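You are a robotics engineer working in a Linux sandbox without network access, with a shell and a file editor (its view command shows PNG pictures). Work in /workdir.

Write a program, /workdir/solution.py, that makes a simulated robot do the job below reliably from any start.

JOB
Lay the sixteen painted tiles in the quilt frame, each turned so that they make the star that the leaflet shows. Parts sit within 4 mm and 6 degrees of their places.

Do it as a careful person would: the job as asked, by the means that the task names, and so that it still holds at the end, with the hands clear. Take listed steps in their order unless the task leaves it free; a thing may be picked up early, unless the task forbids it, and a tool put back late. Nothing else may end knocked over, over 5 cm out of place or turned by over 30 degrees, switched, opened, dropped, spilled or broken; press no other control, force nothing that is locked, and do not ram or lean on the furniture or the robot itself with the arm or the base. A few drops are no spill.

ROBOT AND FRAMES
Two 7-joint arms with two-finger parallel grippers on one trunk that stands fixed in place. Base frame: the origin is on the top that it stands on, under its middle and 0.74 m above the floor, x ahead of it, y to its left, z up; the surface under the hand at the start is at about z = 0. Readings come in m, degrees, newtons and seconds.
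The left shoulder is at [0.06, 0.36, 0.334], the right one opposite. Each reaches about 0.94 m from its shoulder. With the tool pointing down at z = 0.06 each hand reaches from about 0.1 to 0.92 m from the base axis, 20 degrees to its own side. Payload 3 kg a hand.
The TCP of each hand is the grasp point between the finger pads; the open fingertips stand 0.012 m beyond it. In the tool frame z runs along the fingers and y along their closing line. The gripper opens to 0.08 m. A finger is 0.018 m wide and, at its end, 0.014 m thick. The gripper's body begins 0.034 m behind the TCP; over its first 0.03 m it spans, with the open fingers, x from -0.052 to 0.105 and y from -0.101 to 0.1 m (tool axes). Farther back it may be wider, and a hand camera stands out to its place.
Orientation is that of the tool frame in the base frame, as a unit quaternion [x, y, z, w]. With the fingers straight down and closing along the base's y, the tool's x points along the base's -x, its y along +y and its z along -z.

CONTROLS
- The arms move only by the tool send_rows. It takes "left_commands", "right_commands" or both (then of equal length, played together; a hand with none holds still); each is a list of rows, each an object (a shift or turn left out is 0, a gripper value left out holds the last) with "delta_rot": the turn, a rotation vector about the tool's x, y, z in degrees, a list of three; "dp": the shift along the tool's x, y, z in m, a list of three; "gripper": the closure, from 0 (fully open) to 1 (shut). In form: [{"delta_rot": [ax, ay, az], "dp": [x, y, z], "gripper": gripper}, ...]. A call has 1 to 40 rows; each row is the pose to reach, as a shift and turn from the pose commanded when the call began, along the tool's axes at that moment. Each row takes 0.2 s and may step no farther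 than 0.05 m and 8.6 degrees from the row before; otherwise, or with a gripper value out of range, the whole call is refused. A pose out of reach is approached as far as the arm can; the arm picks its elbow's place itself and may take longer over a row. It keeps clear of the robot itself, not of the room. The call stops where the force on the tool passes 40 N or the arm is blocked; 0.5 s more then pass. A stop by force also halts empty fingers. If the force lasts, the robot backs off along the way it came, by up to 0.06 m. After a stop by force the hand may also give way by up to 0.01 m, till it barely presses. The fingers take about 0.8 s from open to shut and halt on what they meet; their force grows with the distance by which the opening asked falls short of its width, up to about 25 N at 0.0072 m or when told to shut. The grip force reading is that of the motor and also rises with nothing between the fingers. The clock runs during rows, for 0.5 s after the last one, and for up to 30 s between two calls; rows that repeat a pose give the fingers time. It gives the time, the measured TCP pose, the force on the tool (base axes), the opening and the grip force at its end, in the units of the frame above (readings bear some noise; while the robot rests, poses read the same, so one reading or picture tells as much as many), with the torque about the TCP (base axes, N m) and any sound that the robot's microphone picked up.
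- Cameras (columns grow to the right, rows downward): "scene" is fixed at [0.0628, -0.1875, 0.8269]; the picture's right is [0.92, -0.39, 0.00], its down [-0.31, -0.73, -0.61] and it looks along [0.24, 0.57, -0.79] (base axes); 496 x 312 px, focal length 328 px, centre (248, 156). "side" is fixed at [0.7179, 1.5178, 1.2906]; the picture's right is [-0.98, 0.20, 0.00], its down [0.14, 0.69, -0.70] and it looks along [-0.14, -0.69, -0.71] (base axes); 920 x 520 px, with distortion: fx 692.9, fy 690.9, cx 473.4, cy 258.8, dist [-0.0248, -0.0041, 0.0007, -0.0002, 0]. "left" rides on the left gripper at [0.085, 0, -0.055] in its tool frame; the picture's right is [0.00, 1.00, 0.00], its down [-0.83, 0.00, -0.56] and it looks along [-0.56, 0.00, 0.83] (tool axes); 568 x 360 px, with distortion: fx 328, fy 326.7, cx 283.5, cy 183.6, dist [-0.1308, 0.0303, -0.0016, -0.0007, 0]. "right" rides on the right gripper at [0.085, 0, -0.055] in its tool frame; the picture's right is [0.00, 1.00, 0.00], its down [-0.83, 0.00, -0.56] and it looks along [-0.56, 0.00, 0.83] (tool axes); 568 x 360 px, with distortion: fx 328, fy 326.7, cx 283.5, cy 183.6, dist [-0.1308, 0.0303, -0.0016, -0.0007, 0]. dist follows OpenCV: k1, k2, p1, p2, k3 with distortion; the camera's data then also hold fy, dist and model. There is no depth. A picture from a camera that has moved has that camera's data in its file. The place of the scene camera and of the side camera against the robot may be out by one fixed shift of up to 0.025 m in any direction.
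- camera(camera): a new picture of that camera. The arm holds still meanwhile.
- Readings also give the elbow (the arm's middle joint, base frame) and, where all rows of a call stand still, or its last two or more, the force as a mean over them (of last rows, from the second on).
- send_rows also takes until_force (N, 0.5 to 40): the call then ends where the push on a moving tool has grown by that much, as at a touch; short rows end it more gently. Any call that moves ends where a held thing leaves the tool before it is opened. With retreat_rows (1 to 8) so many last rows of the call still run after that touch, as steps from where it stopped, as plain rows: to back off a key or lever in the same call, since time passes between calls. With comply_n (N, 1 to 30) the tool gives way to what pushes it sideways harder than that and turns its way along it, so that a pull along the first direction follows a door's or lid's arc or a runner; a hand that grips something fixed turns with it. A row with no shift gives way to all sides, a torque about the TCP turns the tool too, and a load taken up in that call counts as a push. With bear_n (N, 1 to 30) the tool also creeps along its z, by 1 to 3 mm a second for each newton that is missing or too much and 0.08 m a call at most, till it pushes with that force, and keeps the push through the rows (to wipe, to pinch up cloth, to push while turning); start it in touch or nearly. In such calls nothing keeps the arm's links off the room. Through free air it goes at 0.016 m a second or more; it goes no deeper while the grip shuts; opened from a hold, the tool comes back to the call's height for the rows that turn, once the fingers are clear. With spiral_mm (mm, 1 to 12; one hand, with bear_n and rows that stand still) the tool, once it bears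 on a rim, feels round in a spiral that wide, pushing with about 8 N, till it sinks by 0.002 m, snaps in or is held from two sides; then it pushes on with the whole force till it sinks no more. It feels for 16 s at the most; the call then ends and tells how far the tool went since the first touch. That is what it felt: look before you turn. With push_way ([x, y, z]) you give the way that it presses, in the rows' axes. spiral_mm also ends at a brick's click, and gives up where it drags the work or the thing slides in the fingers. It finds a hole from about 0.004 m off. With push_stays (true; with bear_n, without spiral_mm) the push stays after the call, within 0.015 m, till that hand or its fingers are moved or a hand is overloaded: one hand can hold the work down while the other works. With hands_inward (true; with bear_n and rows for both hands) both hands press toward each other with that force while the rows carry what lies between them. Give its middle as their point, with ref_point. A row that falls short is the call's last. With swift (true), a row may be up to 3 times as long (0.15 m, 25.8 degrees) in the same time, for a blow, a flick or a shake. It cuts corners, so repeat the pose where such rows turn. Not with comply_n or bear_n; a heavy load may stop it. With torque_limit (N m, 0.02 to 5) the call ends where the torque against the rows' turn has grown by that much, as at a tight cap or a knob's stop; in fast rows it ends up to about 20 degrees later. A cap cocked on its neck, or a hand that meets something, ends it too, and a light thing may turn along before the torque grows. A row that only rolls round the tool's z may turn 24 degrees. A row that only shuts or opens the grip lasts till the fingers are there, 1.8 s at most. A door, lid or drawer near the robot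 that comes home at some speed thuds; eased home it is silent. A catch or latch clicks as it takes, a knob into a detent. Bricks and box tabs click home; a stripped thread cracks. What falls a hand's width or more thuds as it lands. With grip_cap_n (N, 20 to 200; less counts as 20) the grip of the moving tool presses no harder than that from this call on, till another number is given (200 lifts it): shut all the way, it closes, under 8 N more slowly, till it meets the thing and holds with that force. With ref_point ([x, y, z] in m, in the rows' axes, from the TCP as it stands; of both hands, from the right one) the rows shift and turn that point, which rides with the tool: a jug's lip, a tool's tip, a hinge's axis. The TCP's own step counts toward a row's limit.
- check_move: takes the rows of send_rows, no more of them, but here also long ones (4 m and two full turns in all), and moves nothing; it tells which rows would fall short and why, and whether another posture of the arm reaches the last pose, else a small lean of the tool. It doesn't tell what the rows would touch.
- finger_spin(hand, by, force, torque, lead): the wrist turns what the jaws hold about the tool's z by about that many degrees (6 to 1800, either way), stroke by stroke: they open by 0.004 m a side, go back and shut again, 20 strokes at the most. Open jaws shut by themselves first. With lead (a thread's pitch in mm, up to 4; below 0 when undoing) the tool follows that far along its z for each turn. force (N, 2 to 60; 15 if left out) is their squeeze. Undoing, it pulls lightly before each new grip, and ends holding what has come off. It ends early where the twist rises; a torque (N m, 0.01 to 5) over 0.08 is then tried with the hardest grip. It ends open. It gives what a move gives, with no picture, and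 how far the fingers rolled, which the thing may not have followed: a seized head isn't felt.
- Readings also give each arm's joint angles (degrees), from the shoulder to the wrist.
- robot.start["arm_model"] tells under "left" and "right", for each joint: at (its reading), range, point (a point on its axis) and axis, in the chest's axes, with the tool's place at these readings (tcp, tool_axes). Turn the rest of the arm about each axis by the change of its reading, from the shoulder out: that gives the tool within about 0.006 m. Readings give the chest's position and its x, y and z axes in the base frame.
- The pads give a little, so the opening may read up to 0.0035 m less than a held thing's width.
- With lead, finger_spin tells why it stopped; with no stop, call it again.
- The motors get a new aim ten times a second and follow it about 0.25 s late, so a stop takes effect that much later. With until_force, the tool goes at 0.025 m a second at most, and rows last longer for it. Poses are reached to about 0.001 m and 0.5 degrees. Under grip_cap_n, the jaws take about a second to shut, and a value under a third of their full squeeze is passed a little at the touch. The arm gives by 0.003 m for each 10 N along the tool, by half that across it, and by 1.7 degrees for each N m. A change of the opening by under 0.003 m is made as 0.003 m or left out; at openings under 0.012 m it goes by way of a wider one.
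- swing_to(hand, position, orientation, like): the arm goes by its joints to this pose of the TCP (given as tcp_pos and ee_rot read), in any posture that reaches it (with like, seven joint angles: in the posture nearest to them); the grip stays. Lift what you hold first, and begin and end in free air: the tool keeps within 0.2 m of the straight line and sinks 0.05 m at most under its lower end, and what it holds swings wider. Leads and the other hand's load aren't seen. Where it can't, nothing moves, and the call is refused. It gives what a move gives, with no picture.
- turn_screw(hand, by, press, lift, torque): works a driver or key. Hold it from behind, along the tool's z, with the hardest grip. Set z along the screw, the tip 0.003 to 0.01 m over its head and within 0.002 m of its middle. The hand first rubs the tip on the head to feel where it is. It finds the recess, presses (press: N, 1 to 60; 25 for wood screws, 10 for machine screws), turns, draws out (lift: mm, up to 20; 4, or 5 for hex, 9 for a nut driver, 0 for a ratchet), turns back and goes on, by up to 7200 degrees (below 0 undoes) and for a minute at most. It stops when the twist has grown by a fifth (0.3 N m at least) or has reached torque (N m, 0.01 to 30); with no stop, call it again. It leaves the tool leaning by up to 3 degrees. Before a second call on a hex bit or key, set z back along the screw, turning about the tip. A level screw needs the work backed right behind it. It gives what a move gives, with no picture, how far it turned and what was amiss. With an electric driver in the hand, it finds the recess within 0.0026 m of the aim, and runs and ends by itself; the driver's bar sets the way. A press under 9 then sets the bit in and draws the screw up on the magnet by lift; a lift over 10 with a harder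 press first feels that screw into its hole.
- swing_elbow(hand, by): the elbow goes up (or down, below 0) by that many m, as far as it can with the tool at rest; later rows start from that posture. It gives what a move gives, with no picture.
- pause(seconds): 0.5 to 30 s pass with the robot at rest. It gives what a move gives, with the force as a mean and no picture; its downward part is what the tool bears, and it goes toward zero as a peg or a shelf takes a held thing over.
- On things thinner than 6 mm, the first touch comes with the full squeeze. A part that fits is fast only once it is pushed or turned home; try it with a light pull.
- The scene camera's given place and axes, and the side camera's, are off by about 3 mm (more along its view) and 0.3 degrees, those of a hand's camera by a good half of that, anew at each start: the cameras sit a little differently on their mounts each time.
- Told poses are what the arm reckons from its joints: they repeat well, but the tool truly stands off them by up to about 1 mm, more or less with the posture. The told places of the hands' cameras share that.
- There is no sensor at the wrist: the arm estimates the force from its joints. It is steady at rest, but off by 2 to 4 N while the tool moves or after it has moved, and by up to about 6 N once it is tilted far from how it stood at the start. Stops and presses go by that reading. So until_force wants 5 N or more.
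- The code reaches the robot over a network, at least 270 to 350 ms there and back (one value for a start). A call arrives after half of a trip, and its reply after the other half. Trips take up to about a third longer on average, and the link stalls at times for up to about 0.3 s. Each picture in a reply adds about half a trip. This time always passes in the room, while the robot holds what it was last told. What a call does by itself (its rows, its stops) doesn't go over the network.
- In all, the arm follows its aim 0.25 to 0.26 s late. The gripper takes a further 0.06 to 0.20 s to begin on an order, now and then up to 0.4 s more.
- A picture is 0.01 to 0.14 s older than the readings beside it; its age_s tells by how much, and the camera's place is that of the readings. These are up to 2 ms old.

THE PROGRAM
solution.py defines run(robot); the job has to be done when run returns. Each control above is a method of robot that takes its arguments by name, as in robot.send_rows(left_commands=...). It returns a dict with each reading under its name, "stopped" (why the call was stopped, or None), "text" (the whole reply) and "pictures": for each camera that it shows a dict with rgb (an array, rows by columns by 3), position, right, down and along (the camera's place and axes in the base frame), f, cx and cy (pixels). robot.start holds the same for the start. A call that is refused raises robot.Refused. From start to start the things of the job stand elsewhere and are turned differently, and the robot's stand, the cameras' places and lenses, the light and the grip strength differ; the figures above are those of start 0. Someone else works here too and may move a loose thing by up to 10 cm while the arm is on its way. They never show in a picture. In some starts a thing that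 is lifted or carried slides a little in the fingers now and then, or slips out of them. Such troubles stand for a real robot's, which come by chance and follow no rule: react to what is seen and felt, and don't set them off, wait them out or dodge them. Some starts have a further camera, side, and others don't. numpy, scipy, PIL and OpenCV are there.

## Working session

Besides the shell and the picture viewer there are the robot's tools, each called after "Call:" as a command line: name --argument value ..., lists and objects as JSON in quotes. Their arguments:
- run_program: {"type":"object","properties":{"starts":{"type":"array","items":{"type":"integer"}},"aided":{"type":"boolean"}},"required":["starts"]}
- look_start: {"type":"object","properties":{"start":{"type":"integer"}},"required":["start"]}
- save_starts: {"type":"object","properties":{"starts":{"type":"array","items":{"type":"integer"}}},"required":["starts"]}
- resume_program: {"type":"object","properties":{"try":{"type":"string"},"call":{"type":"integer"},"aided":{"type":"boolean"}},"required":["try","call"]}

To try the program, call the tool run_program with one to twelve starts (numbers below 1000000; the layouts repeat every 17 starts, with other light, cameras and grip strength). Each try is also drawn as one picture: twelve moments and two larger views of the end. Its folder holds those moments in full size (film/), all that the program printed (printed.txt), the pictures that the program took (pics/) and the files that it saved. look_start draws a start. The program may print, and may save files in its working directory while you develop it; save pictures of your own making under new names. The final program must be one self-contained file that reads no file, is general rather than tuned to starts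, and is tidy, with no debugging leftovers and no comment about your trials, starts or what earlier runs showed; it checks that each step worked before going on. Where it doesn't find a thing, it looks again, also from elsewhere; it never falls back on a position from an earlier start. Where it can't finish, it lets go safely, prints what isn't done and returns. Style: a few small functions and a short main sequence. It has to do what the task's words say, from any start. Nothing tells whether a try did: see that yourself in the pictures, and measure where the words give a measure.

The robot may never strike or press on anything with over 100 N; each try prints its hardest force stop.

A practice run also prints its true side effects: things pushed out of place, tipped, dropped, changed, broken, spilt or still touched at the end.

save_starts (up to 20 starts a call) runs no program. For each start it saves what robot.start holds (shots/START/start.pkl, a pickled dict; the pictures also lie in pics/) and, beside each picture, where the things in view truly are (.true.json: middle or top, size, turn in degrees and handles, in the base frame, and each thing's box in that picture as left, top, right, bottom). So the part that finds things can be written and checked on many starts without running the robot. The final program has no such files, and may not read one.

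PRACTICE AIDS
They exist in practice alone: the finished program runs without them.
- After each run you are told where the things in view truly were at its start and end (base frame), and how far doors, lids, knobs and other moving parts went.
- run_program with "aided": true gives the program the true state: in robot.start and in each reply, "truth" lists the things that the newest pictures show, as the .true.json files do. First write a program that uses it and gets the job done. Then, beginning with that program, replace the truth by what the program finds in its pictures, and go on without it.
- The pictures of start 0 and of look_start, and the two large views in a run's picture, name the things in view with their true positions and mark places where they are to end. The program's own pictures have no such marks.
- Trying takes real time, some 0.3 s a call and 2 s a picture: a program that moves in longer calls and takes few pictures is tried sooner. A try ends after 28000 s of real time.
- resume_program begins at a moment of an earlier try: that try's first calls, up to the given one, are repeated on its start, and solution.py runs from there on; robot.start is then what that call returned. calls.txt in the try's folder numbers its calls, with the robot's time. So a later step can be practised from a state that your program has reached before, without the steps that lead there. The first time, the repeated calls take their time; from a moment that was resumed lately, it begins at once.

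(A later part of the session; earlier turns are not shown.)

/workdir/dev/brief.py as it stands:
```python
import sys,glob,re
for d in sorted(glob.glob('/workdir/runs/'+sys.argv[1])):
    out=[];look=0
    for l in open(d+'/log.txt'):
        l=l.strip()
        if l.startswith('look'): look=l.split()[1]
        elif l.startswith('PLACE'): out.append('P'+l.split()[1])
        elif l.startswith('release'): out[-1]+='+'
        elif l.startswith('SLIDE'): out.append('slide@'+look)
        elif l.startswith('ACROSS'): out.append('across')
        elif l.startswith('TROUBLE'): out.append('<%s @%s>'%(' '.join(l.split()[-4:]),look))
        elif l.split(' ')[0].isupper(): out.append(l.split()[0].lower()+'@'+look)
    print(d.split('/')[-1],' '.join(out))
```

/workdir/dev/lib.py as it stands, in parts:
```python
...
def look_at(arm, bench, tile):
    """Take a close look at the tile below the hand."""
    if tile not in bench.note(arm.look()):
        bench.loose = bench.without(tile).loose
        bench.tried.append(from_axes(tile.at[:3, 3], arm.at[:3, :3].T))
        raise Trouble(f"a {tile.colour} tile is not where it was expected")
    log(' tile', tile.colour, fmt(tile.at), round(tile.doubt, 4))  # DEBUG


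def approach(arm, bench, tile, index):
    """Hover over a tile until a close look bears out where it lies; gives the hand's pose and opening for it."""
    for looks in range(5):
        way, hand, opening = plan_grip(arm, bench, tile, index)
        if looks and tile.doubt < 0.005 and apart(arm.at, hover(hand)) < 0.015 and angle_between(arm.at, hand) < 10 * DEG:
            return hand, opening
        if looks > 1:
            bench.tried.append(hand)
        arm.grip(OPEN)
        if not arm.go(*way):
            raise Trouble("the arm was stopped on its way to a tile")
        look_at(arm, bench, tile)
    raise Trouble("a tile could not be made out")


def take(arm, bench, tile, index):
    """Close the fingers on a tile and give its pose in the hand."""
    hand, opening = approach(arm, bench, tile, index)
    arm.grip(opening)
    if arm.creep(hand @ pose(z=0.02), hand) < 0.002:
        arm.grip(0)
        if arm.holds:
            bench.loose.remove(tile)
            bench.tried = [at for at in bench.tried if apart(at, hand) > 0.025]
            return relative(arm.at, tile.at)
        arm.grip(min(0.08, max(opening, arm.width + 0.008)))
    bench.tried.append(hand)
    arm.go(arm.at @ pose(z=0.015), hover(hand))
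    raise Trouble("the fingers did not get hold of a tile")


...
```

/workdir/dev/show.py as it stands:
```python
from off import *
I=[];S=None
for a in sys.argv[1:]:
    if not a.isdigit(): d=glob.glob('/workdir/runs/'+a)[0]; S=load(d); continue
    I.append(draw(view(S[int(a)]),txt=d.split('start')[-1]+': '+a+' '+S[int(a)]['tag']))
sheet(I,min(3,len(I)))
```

Call:
run_program --starts '[24,28,29,16]' --aided true

```text
start 24: the program ran to its end; ended at 2571 s after 1675 calls; force stops 2, the hardest at 68 N; side effects: none; picture: runs/017_start24/film.png
truly, at the start (base frame, m): quilt tile middle [0.602, 0.426, 0.016], turned 149.0 degrees; quilt tile middle [0.245, 0.541, 0.008], turned -139.0 degrees; quilt tile middle [0.321, 0.07, 0.015], turned -30.0 degrees; quilt tile middle [0.267, 0.115, 0.016], turned -129.0 degrees; quilt tile middle [0.51, 0.463, 0.016], turned -99.0 degrees; quilt tile middle [0.281, 0.229, 0.016], turned -30.0 degrees; quilt tile middle [0.534, 0.736, 0.013], turned -147.0 degrees; quilt tile middle [0.659, 0.682, 0.013], turned -173.0 degrees; quilt tile middle [0.176, 0.422, 0.008], turned -29.0 degrees; quilt tile middle [0.728, 0.54, 0.016], turned -3.0 degrees; quilt tile middle [0.207, 0.189, 0.016], turned 46.0 degrees; quilt tile middle [0.427, 0.625, 0.013], turned -159.0 degrees; quilt tile middle [0.344, 0.132, 0.016], turned 57.0 degrees; quilt tile middle [0.605, 0.639, 0.016], turned 72.0 degrees; quilt tile middle [0.493, 0.559, 0.016], turned -48.0 degrees; quilt tile middle [0.183, 0.268, 0.016], turned -53.0 degrees
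truly, at the end (base frame, m): quilt tile middle [0.493, 0.374, 0.028], turned 135.0 degrees; quilt tile middle [0.349, 0.346, 0.028], turned 45.0 degrees; quilt tile middle [0.371, 0.434, 0.04], turned -14.0 degrees; quilt tile middle [0.407, 0.288, 0.028], turned -46.0 degrees; quilt tile middle [0.465, 0.345, 0.028], turned 45.0 degrees; quilt tile middle [0.408, 0.345, 0.028], turned -45.0 degrees; quilt tile middle [0.408, 0.402, 0.028], turned -135.0 degrees; quilt tile middle [0.435, 0.431, 0.028], turned 135.0 degrees; quilt tile middle [0.185, 0.438, 0.008], turned -34.0 degrees; quilt tile middle [0.436, 0.373, 0.028], turned 45.0 degrees; quilt tile middle [0.378, 0.375, 0.028], turned -45.0 degrees; quilt tile middle [0.436, 0.317, 0.028], turned 135.0 degrees; quilt tile middle [0.407, 0.459, 0.028], turned 45.0 degrees; quilt tile middle [0.378, 0.316, 0.028], turned -45.0 degrees; quilt tile middle [0.464, 0.402, 0.028], turned -135.0 degrees; quilt tile middle [0.183, 0.268, 0.016], turned -53.0 degrees
Not done: places [14, 15, 16] of the star are not filled.

start 28: the program ran to its end; ended at 2842 s after 1815 calls; force stops 1, the hardest at 40 N; side effects: none; picture: runs/017_start28/film.png
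truly, at the start (base frame, m): quilt tile middle [0.544, 0.325, 0.016], turned 135.0 degrees; quilt tile middle [0.239, 0.435, 0.008], turned -138.0 degrees; quilt tile middle [0.141, -0.048, 0.015], turned 75.0 degrees; quilt tile middle [0.144, 0.049, 0.016], turned 159.0 degrees; quilt tile middle [0.497, 0.387, 0.016], turned 96.0 degrees; quilt tile middle [0.284, 0.093, 0.016], turned -137.0 degrees; quilt tile middle [0.513, 0.584, 0.016], turned 158.0 degrees; quilt tile middle [0.658, 0.35, 0.016], turned 91.0 degrees; quilt tile middle [0.129, 0.204, 0.016], turned -147.0 degrees; quilt tile middle [0.68, 0.432, 0.016], turned -67.0 degrees; quilt tile middle [0.235, -0.016, 0.016], turned -80.0 degrees; quilt tile middle [0.374, 0.478, 0.016], turned -116.0 degrees; quilt tile middle [0.52, 0.224, 0.016], turned 135.0 degrees; quilt tile middle [0.57, 0.503, 0.016], turned 68.0 degrees; quilt tile middle [0.478, 0.481, 0.016], turned 162.0 degrees; quilt tile middle [0.161, 0.267, 0.016], turned 107.0 degrees
truly, at the end (base frame, m): quilt tile middle [0.456, 0.266, 0.028], turned 45.0 degrees; quilt tile middle [0.339, 0.323, 0.028], turned -45.0 degrees; quilt tile middle [0.284, 0.189, 0.028], turned -171.0 degrees; quilt tile middle [0.371, 0.181, 0.028], turned -45.0 degrees; quilt tile middle [0.428, 0.238, 0.028], turned 45.0 degrees; quilt tile middle [0.37, 0.237, 0.028], turned 45.0 degrees; quilt tile middle [0.398, 0.265, 0.028], turned 45.0 degrees; quilt tile middle [0.398, 0.321, 0.028], turned 135.0 degrees; quilt tile middle [0.312, 0.238, 0.028], turned 45.0 degrees; quilt tile middle [0.37, 0.293, 0.028], turned 135.0 degrees; quilt tile middle [0.341, 0.265, 0.028], turned -135.0 degrees; quilt tile middle [0.399, 0.21, 0.028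], turned -135.0 degrees; quilt tile middle [0.37, 0.351, 0.028], turned 135.0 degrees; quilt tile middle [0.341, 0.208, 0.028], turned -45.0 degrees; quilt tile middle [0.427, 0.293, 0.028], turned -135.0 degrees; quilt tile middle [0.161, 0.267, 0.016], turned 107.0 degrees
Not done: places [15, 16] of the star are not filled.

start 29: the program ran to its end; ended at 1792 s after 1061 calls; force stops 0; side effects: none; picture: runs/017_start29/film.png
truly, at the start (base frame, m): quilt tile middle [0.387, 0.191, 0.016], turned 115.0 degrees; quilt tile middle [0.404, 0.432, 0.016], turned 175.0 degrees; quilt tile middle [0.35, 0.036, 0.016], turned 180.0 degrees; quilt tile middle [0.205, 0.016, 0.013], turned -143.0 degrees; quilt tile middle [0.617, 0.477, 0.016], turned 53.0 degrees; quilt tile middle [0.329, 0.152, 0.016], turned -132.0 degrees; quilt tile middle [0.53, 0.592, 0.013], turned -91.0 degrees; quilt tile middle [0.771, 0.364, 0.013], turned 169.0 degrees; quilt tile middle [0.257, 0.397, 0.008], turned 51.0 degrees; quilt tile middle [0.724, 0.57, 0.016], turned 138.0 degrees; quilt tile middle [0.281, 0.007, 0.016], turned 118.0 degrees; quilt tile middle [0.654, 0.592, 0.016], turned -163.0 degrees; quilt tile middle [0.417, 0.127, 0.016], turned 130.0 degrees; quilt tile middle [0.759, 0.508, 0.016], turned 8.0 degrees; quilt tile middle [0.471, 0.53, 0.013], turned -115.0 degrees; quilt tile middle [0.17, 0.218, 0.014], turned -139.0 degrees
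truly, at the end (base frame, m): quilt tile middle [0.477, 0.217, 0.028], turned -136.0 degrees; quilt tile middle [0.505, 0.246, 0.028], turned 135.0 degrees; quilt tile middle [0.42, 0.273, 0.028], turned 44.0 degrees; quilt tile middle [0.476, 0.388, 0.028], turned -45.0 degrees; quilt tile middle [0.534, 0.274, 0.028], turned 45.0 degrees; quilt tile middle [0.505, 0.302, 0.028], turned 45.0 degrees; quilt tile middle [0.476, 0.273, 0.028], turned -45.0 degrees; quilt tile middle [0.42, 0.331, 0.028], turned -135.0 degrees; quilt tile middle [0.448, 0.36, 0.028], turned -45.0 degrees; quilt tile middle [0.477, 0.33, 0.028], turned 135.0 degrees; quilt tile middle [0.448, 0.302, 0.028], turned -136.0 degrees; quilt tile middle [0.506, 0.359, 0.028], turned 135.0 degrees; quilt tile middle [0.562, 0.302, 0.028], turned 135.0 degrees; quilt tile middle [0.448, 0.244, 0.028], turned -46.0 degrees; quilt tile middle [0.533, 0.33, 0.028], turned -135.0 degrees; quilt tile middle [0.392, 0.303, 0.028], turned -45.0 degrees
The star is laid.

start 16: the program ran to its end; ended at 2147 s after 1221 calls; force stops 0; side effects: none; picture: runs/017_start16/film.png
truly, at the start (base frame, m): quilt tile middle [0.58, 0.29, 0.016], turned 135.0 degrees; quilt tile middle [0.319, 0.344, 0.016], turned -161.0 degrees; quilt tile middle [0.153, -0.023, 0.016], turned 2.0 degrees; quilt tile middle [0.233, 0.059, 0.016], turned -41.0 degrees; quilt tile middle [0.523, 0.33, 0.016], turned 180.0 degrees; quilt tile middle [0.286, 0.105, 0.016], turned -63.0 degrees; quilt tile middle [0.607, 0.53, 0.016], turned -90.0 degrees; quilt tile middle [0.635, 0.345, 0.016], turned 41.0 degrees; quilt tile middle [0.044, 0.16, 0.008], turned 122.0 degrees; quilt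 tile middle [0.673, 0.424, 0.016], turned -154.0 degrees; quilt tile middle [0.293, -0.084, 0.016], turned 159.0 degrees; quilt tile middle [0.466, 0.501, 0.016], turned 6.0 degrees; quilt tile middle [0.378, 0.021, 0.016], turned 33.0 degrees; quilt tile middle [0.704, 0.363, 0.016], turned 109.0 degrees; quilt tile middle [0.508, 0.558, 0.014], turned 43.0 degrees; quilt tile middle [0.196, 0.2, 0.016], turned 170.0 degrees
truly, at the end (base frame, m): quilt tile middle [0.49, 0.233, 0.028], turned -45.0 degrees; quilt tile middle [0.433, 0.289, 0.028], turned 134.0 degrees; quilt tile middle [0.153, -0.023, 0.016], turned 2.0 degrees; quilt tile middle [0.404, 0.146, 0.028], turned 45.0 degrees; quilt tile middle [0.463, 0.202, 0.028], turned 45.0 degrees; quilt tile middle [0.435, 0.231, 0.028], turned 45.0 degrees; quilt tile middle [0.405, 0.204, 0.028], turned -47.0 degrees; quilt tile middle [0.462, 0.261, 0.028], turned -135.0 degrees; quilt tile middle [0.044, 0.16, 0.008], turned 122.0 degrees; quilt tile middle [0.386, 0.309, 0.04], turned 158.0 degrees; quilt tile middle [0.405, 0.261, 0.028], turned 134.0 degrees; quilt tile middle [0.376, 0.175, 0.028], turned -44.0 degrees; quilt tile middle [0.378, 0.021, 0.016], turned 33.0 degrees; quilt tile middle [0.434, 0.174, 0.028], turned 134.0 degrees; quilt tile middle [0.508, 0.559, 0.014], turned 43.0 degrees; quilt tile middle [0.196, 0.2, 0.016], turned 170.0 degrees
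Not done: places [11, 12, 13, 14, 15, 16] of the star are not filled.
```

```bash
cd /workdir; python3 dev/brief.py '017*' | sed 's/<TROUBLE drop test @[0-9]*>//g; s/  */ /g; s/where it was expected/gone/g; s/not be made out/unclear/g; s/P[0-9]*+* //g; s/at a \w* tile/noway/g; s/hold of a tile/nohold/g' | cut -c1-700; for s in 24 28; do python3 dev/seg.py "017*t$s" 0 999 q | awk '/^look/{k=$2" "$3} /passed its/{print k,$0}'; done
```

```text
017_start16 drop@18 <gone @37> drop@41 <gone @45> settle@48 drop@50 <gone @57> <gone @61> settle@64 drop@69 settle@72 settle@74 drop@82 survey@88 survey@101 survey@114 survey@127 survey@140 <gone @154> survey@157 survey@170 survey@183 survey@196 survey@209 survey@222 survey@235 survey@248 survey@261
017_start24 drop@26 <now the measured one @33> drop@43 pull@46 <gone @47> settle@50 drop@54 <nohold @58> settle@64 drop@69 drop@76 pull@79 drop@89 drop@98 survey@101 <out of the fingers @115> <did not come up @124> pull@130 drop@138 settle@141 drop@143 <gone @147> <gone @151> <gone @156> <gone @160> <gone @165> <gone @169> pull@175 <gone @176> <gone @181> right@185 pull@189 <gone @200> <not to be seen @201> <not to be seen @202> <not to be seen @203> <not to be seen @204>
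017_start28 drop@17 <did not come up @25> drop@29 settle@32 <gone @34> <now the measured one @38> drop@45 <unclear @53> drop@64 settle@67 <gone @70> <did not come up @74> drop@81 <gone @100> drop@106 <gone @110> right@118 drop@128 settle@134 <gone @141> right@145 drop@150 <down beside its neighbours @156> settle@159 <unclear @168> <unclear @176> <unclear @184> <unclear @192> <unclear @200> <unclear @208> <unclear @216> <unclear @224> <unclear @232> <unclear @240> <unclear @248> <unclear @256> <unclear @264> <unclear @272> <unclear @280>
017_start29 <gone @14> drop@18 settle@21 settle@23 drop@25 drop@32 drop@39 settle@42 settle@44 <down beside its neighbours @47> <gone @51> <gone @58> <gone @62> <gone @67> drop@80 settle@83 drop@95 <gone @100> survey@113 drop@120 <down beside its neighbours @126> settle@129 drop@136 settle@139
191 look_at<pull_out go l 203 443 29.7|9 -6 40 STOP the force on the tool passed its limit
193 look_at<pull_out go l 207 455 29.8|31 -21 34 e[-13.5 -13.2 1.4] STOP the force on the tool passed its limit
95 line_up<lay go l 370 294 48.0|-135 0 0 STOP the force on the tool passed its limit
```

```bash
cd /workdir; python3 dev/seg.py '017*t24' 189 201 j | grep -v "^note\|^cell\|^shut" | cut -c1-140 | head -75; grep "passed its" runs/017_start2[48]/log.txt | sed 's/.*stopped in/in/' | cut -c1-80
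```

```text
== 017_start24
look 189 views_from<calibrate
mount [-0.0088  0.5629  2.0511  0.3173  0.4491 -1.0906  0.3012  0.0751 -0.0667 -0.6725] 99 [0.1288 0.2578]
 short x12 the arm would meet the robot's body
go r 302 77 350.0|90 0 0 57 -9 4 126 1 62 -30
swing right (302.4 77.3 350.0 | 90.0 0.0 0.0) (302.3 77.4 350.2 | 90.2 0.1 -0.1) [56.7 -9.0 4.1 126.2 0.6 62.7 -29.6] 2299.8
swing right (440.0 -360.0 350.0 | 0.0 0.0 0.0) (439.8 -360.2 350.5 | -0.2 0.1 -0.1) [0.0 -30.7 0.0 146.2 0.1 64.5 0.2] 2302.7
swing left (438.6 326.9 350.0 | -45.0 0.0 0.0) (438.7 326.7 349.9 | -45.0 -0.1 -0.1) [5.3 -30.7 -0.3 146.2 0.0 64.3 -39.9] 2306.5
PULL red (175.9 422.1 16.6 | -29.6 0.3 0.9)
 short x4 joint 2, 4 at its end (1 is at the shoulder)
go l 205 438 78.3|28 -19 35 -19 -2 -10 170 -1 52 1
look 190 look_at<pull_out
tile red (175.8 422.2 16.3 | -29.3 -0.7 0.4) 0.0037
 short x4 joint 4 at its end (1 is at the shoulder)
go l 205 438 78.1|28 -19 35 -19 -2 -10 170 -1 52 1
go l 185 427 43.3|28 -19 35 -18 6 -9 172 3 42 -2
go l 185 427 28.3|28 -19 35 e[-0.3 -0.3 2.9] -18 10 -9 172 4 38 -2 STOP the force on the tool changed by as mu
go l 202 444 29.7|28 -19 35 -19 11 -10 168 2 41 -3
go l 222 455 78.1|28 -19 35 -18 1 -11 166 -1 53 -0
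look 191 look_at<pull_out
tile red (175.5 424.7 15.9 | -30.5 -2.1 -0.6) 0.0037
 short x12 joint 4 at its end (1 is at the shoulder)
go l 208 430 77.7|9 -6 40 -14 -2 -6 171 -9 51 -2
go l 186 426 42.9|9 -6 40 -14 6 -7 173 -11 41 -1
go l 186 426 27.9|9 -6 40 e[-0.5 0.1 3.3] -14 9 -7 172 -11 38 -1 STOP the force on the tool changed by as mu
go l 203 443 29.7|9 -6 40 -15 11 -8 168 -11 40 -3 STOP the force on the tool passed its limit
go l 225 447 77.7|9 -6 40 -14 0 -7 167 -10 52 -3
look 192 look_at<pull_out
tile red (176.8 428.2 15.0 | -28.5 -0.2 1.2) 0.0037
 short x12 joint 4 at its end (1 is at the shoulder)
go l 198 454 76.8|50 -31 26 -23 -2 -17 170 8 51 3
go l 184 437 42.0|50 -31 26 -22 7 -14 172 15 42 -2
go l 184 437 27.0|50 -31 26 e[0.5 0.2 4.3] -22 10 -13 171 18 40 -4 STOP the force on the tool changed by as mu
go l 201 454 29.8|50 -31 26 -22 12 -14 167 18 42 -4
go l 215 471 76.8|50 -31 26 -23 1 -18 166 9 53 2
look 193 look_at<pull_out
tile red (180.7 432.9 16.8 | -30.9 -0.4 1.5) 0.0037
 short x20 joint 4 at its end (1 is at the shoulder)
go l 209 450 78.6|31 -21 34 -18 -1 -13 169 -0 52 0
go l 190 438 43.8|31 -21 34 -18 6 -12 171 2 43 -1
go l 190 438 28.8|31 -21 34 e[-0.1 -0.1 2.5] -18 10 -11 170 4 40 -3 STOP the force on the tool changed by as mu
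go l 207 455 29.8|31 -21 34 e[-13.5 -13.2 1.4] -18 11 -12 169 4 41 -3 STOP the force on the tool passed its limit
go l 226 467 78.6|31 -21 34 -18 2 -14 164 -0 54 -1
look 194 look_at<pull_out
tile red (180.8 433.2 15.8 | -30.3 -1.5 0.5) 0.0037
 short x20 the arm would meet the robot's body
go l 202 459 77.6|51 -31 25 -23 -2 -18 170 8 51 3
go l 188 442 42.7|51 -31 25 -21 7 -16 171 16 43 -2
go l 188 442 27.7|51 -31 25 e[0.2 0.1 3.4] -21 10 -14 170 18 40 -4 STOP the force on the tool changed by as mu
go l 205 458 29.6|51 -31 25 -22 13 -15 166 18 43 -4
go l 219 476 77.6|51 -31 25 -22 2 -19 165 9 53 2
look 195 look_at<pull_out
tile red (185.1 438.4 16.7 | -33.8 -0.3 1.6) 0.0037
go l 385 395 175.0|-45 6 6 -3 -19 -2 165 -11 40 -40
look 196 views_from<frame_views
PLACE 13 red (363.7 442.4 57.4 | -44.3 -4.2 4.8) r 0.315 left 1
go l 367 445 118.6|-134 -4 5 11 -10 -30 167 -6 28 -148
look 197 look_at<approach
tile red (378.0 429.2 54.8 | 97.4 33.9 36.1) 0.025
go l 387 415 111.3|-88 36 18 11 4 -7 154 -43 54 -49
look 198 look_at<approach
tile red (359.6 413.2 22.4 | 133.0 28.4 -17.9) 0.025
go l 358 404 83.1|-46 15 -4 1 -2 -15 169 -68 15 7
look 199 look_at<approach
tile red (361.3 438.9 47.6 | -40.9 -56.9 -69.4) 0.025
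go l 342 453 105.3|50 -22 -29 -112 31 48 160 -118 -15 101
look 200 look_at<approach
TROUBLE a red tile is not where it was expected
go l 342 453 105.6|50 -22 -30 -112 31 48 160 -118 -15 101
 short x16 joint 6, 7 at its end (1 is at the shoulder)
go l 342 453 140.0|50 -22 -30 -110 19 50 161 -116 -25 107
look 201 views_from<look_down
 short x24 joint 6, 7 at its end (1 is at the shoulder)
TROUBLE the frame is not to be seen
go l 342 453 139.6|50 -22 -30 -110 19 50 161 -116 -25 107
in row 16 (left hand): the force on the tool passed its limit at 68 N (the readi
in row 7 (left hand): the force on the tool passed its limit at 40 N (the readin
in row 9 (left hand): the force on the tool passed its limit at 40 N (the readin
```

```bash
cd /workdir; for s in 29 16 28; do grep -B12 "where it was expected" runs/017_start$s/log.txt | grep "^PLACE\|look_at" | cut -c1-60 | paste -s | sed 's/look_at<approach/\n/g' | cut -c1-80; done; cd dev; python3 show.py '017*t29' 50 51 '017*t16' 88 '017*t28' 163 165 '017*t24' 147
```

```text
PLACE 0 teal (416.1 126.8 22.9 | 39.4 -1.5 0.9) r 0.426 left	  look 14 
	PLACE 4 red (492.6 260.2 48.5 | 138.7 -7.6 -17.1) r 0.444 le	  look 51 
	PLACE 5 red (510.5 289.0 58.6 | 45.1 -37.9 -55.4) r 0.456 le	  look 58 
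	PLACE 5 red (487.7 270.0 62.9 | 136.0 -4.7 -7.0) r 0.437 lef	  look 62 
	PLACE 5 red (512.0 287.9 56.5 | 45.0 -37.1 -54.0) r 0.458 le	  look 66 
	  look 67 
	PLACE 12 teal (463.1 375.5 39.0 | 47.1 -19.9 -19.8) r 0.403 	  look 99 
	  look 100 

PLACE 4 red (422.6 191.2 51.2 | 133.1 -55.6 -28.9) r 0.400 l	  look 37 
	PLACE 4 red (423.6 189.3 50.7 | 138.2 -7.0 -14.8) r 0.402 le	  look 45 
	PLACE 2 red (442.0 217.0 61.4 | 44.1 -6.0 -5.9) r 0.408 left	  look 57 
	PLACE 2 red (439.9 218.7 62.3 | 44.5 -36.2 -59.6) r 0.405 le	  look 61 
	PLACE 10 blue (367.3 323.2 16.6 | -164.9 34.2 -55.8) r 0.310	  look 154 

PLACE 2 red (411.0 246.6 49.9 | 44.5 -48.2 -38.5) r 0.369 le	  look 34 
	PLACE 5 red (387.4 225.2 52.4 | 137.9 -7.4 -12.9) r 0.354 le	  look 69 
	  look 70 
	PLACE 11 red (742.8 709.1 20.7 | -70.5 -8.0 -12.6) r 0.767 l	  look 100 
	PLACE 11 red (280.2 199.9 68.6 | 39.0 -0.9 13.2) r 0.272 lef	  look 110 
	  look 139 
	  look 140 
	  look 141 
```

View /workdir/tmp/a.png

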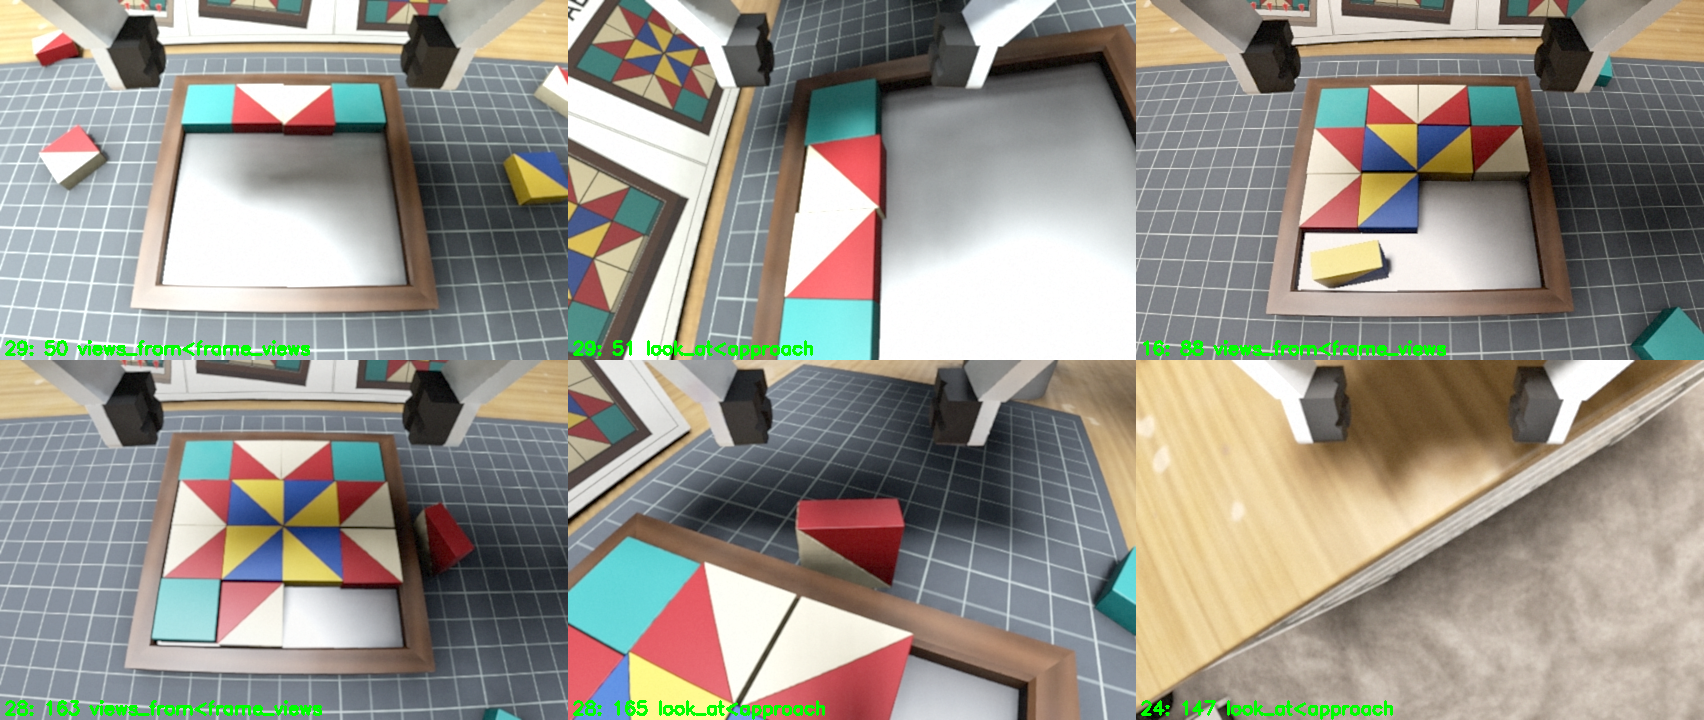

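```bash
cd /workdir; wc -l src/*.py; cat dev/mk.sh; cat src/dbg.py
```

```text
  125 src/a_geom.py
  190 src/b_view.py
  184 src/c_tiles.py
  127 src/d_arm.py
   25 src/dbg.py
  149 src/e_bench.py
  466 src/f_job.py
 1266 total
cd /workdir; cat src/a_geom.py src/dbg.py src/b_view.py src/c_tiles.py src/d_arm.py $(ls src/e_*.py src/f_*.py 2>/dev/null) > dev/lib.py
import pickle, sys, time  # DEBUG
np.set_printoptions(suppress=True, linewidth=250, precision=4)  # DEBUG
_F = []; _SHOTS = []  # DEBUG
def log(*a):  # DEBUG
    if not _F: _F.append(open('log.txt', 'w'))  # DEBUG
    print(*a, file=_F[0], flush=True)  # DEBUG
def fmt(at):  # DEBUG
    return 'None' if at is None else '(%.1f %.1f %.1f | %.1f %.1f %.1f)' % tuple(values_of(at) * [1000, 1000, 1000, 1 / DEG, 1 / DEG, 1 / DEG])  # DEBUG
def record(arm):  # DEBUG
    r = arm.robot.camera(camera=arm.name); p = r["pictures"][arm.name]  # DEBUG
    tag = sys._getframe(2).f_code.co_name + '<' + sys._getframe(3).f_code.co_name  # DEBUG
    _SHOTS.append(1); log('  look', len(_SHOTS) - 1, tag)  # DEBUG
    with open('shots.pkl', 'ab') as f: pickle.dump(dict(pic={**p, 'rgb': cv2.imencode('.png', p['rgb'])[1]}, name=arm.name, mount=arm.mount, mount_error=arm.mount_error, width=arm.width, truth=r.get('truth'), tag=tag), f)  # DEBUG
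    return View(p, arm)  # DEBUG
DROP_SHARE = 0.6; _D = {}  # DEBUG
def drop_test(arm, bench, index, held):  # DEBUG
    g = _D.setdefault('g', np.random.default_rng())  # DEBUG
    if index in _D: return  # DEBUG
    _D[index] = 1  # DEBUG
    if g.random() >= DROP_SHARE: return  # DEBUG
    goal = height(laying_poses(arm, bench, index, held)[0], CARRY)  # DEBUG
    far = g.choice([0.002, 0.008, 0.02, 0.04, 0.07]) * g.uniform(0.6, 1.3); way = np.arctan2(*(arm.at - goal)[1::-1, 3]) + g.normal() * 0.3  # DEBUG
    travel(arm, bench, [height(moved(goal, far, way), 0.115) @ pose(yaw=a * DEG) @ pose(lean=86 * DEG) for a in g.permutation(12) * 30 + g.uniform(0, 30)] * int(g.random() < 0.1) + [moved(goal, far, way) @ pose(yaw=g.normal() * far * 8, lean=g.normal() * 4 * DEG), goal], 0.03)  # DEBUG
    log('DROP', index, fmt(relative(bench.place(index), arm.at @ held))); arm.grip(OPEN)  # DEBUG
    raise Trouble('drop test')  # DEBUG
```

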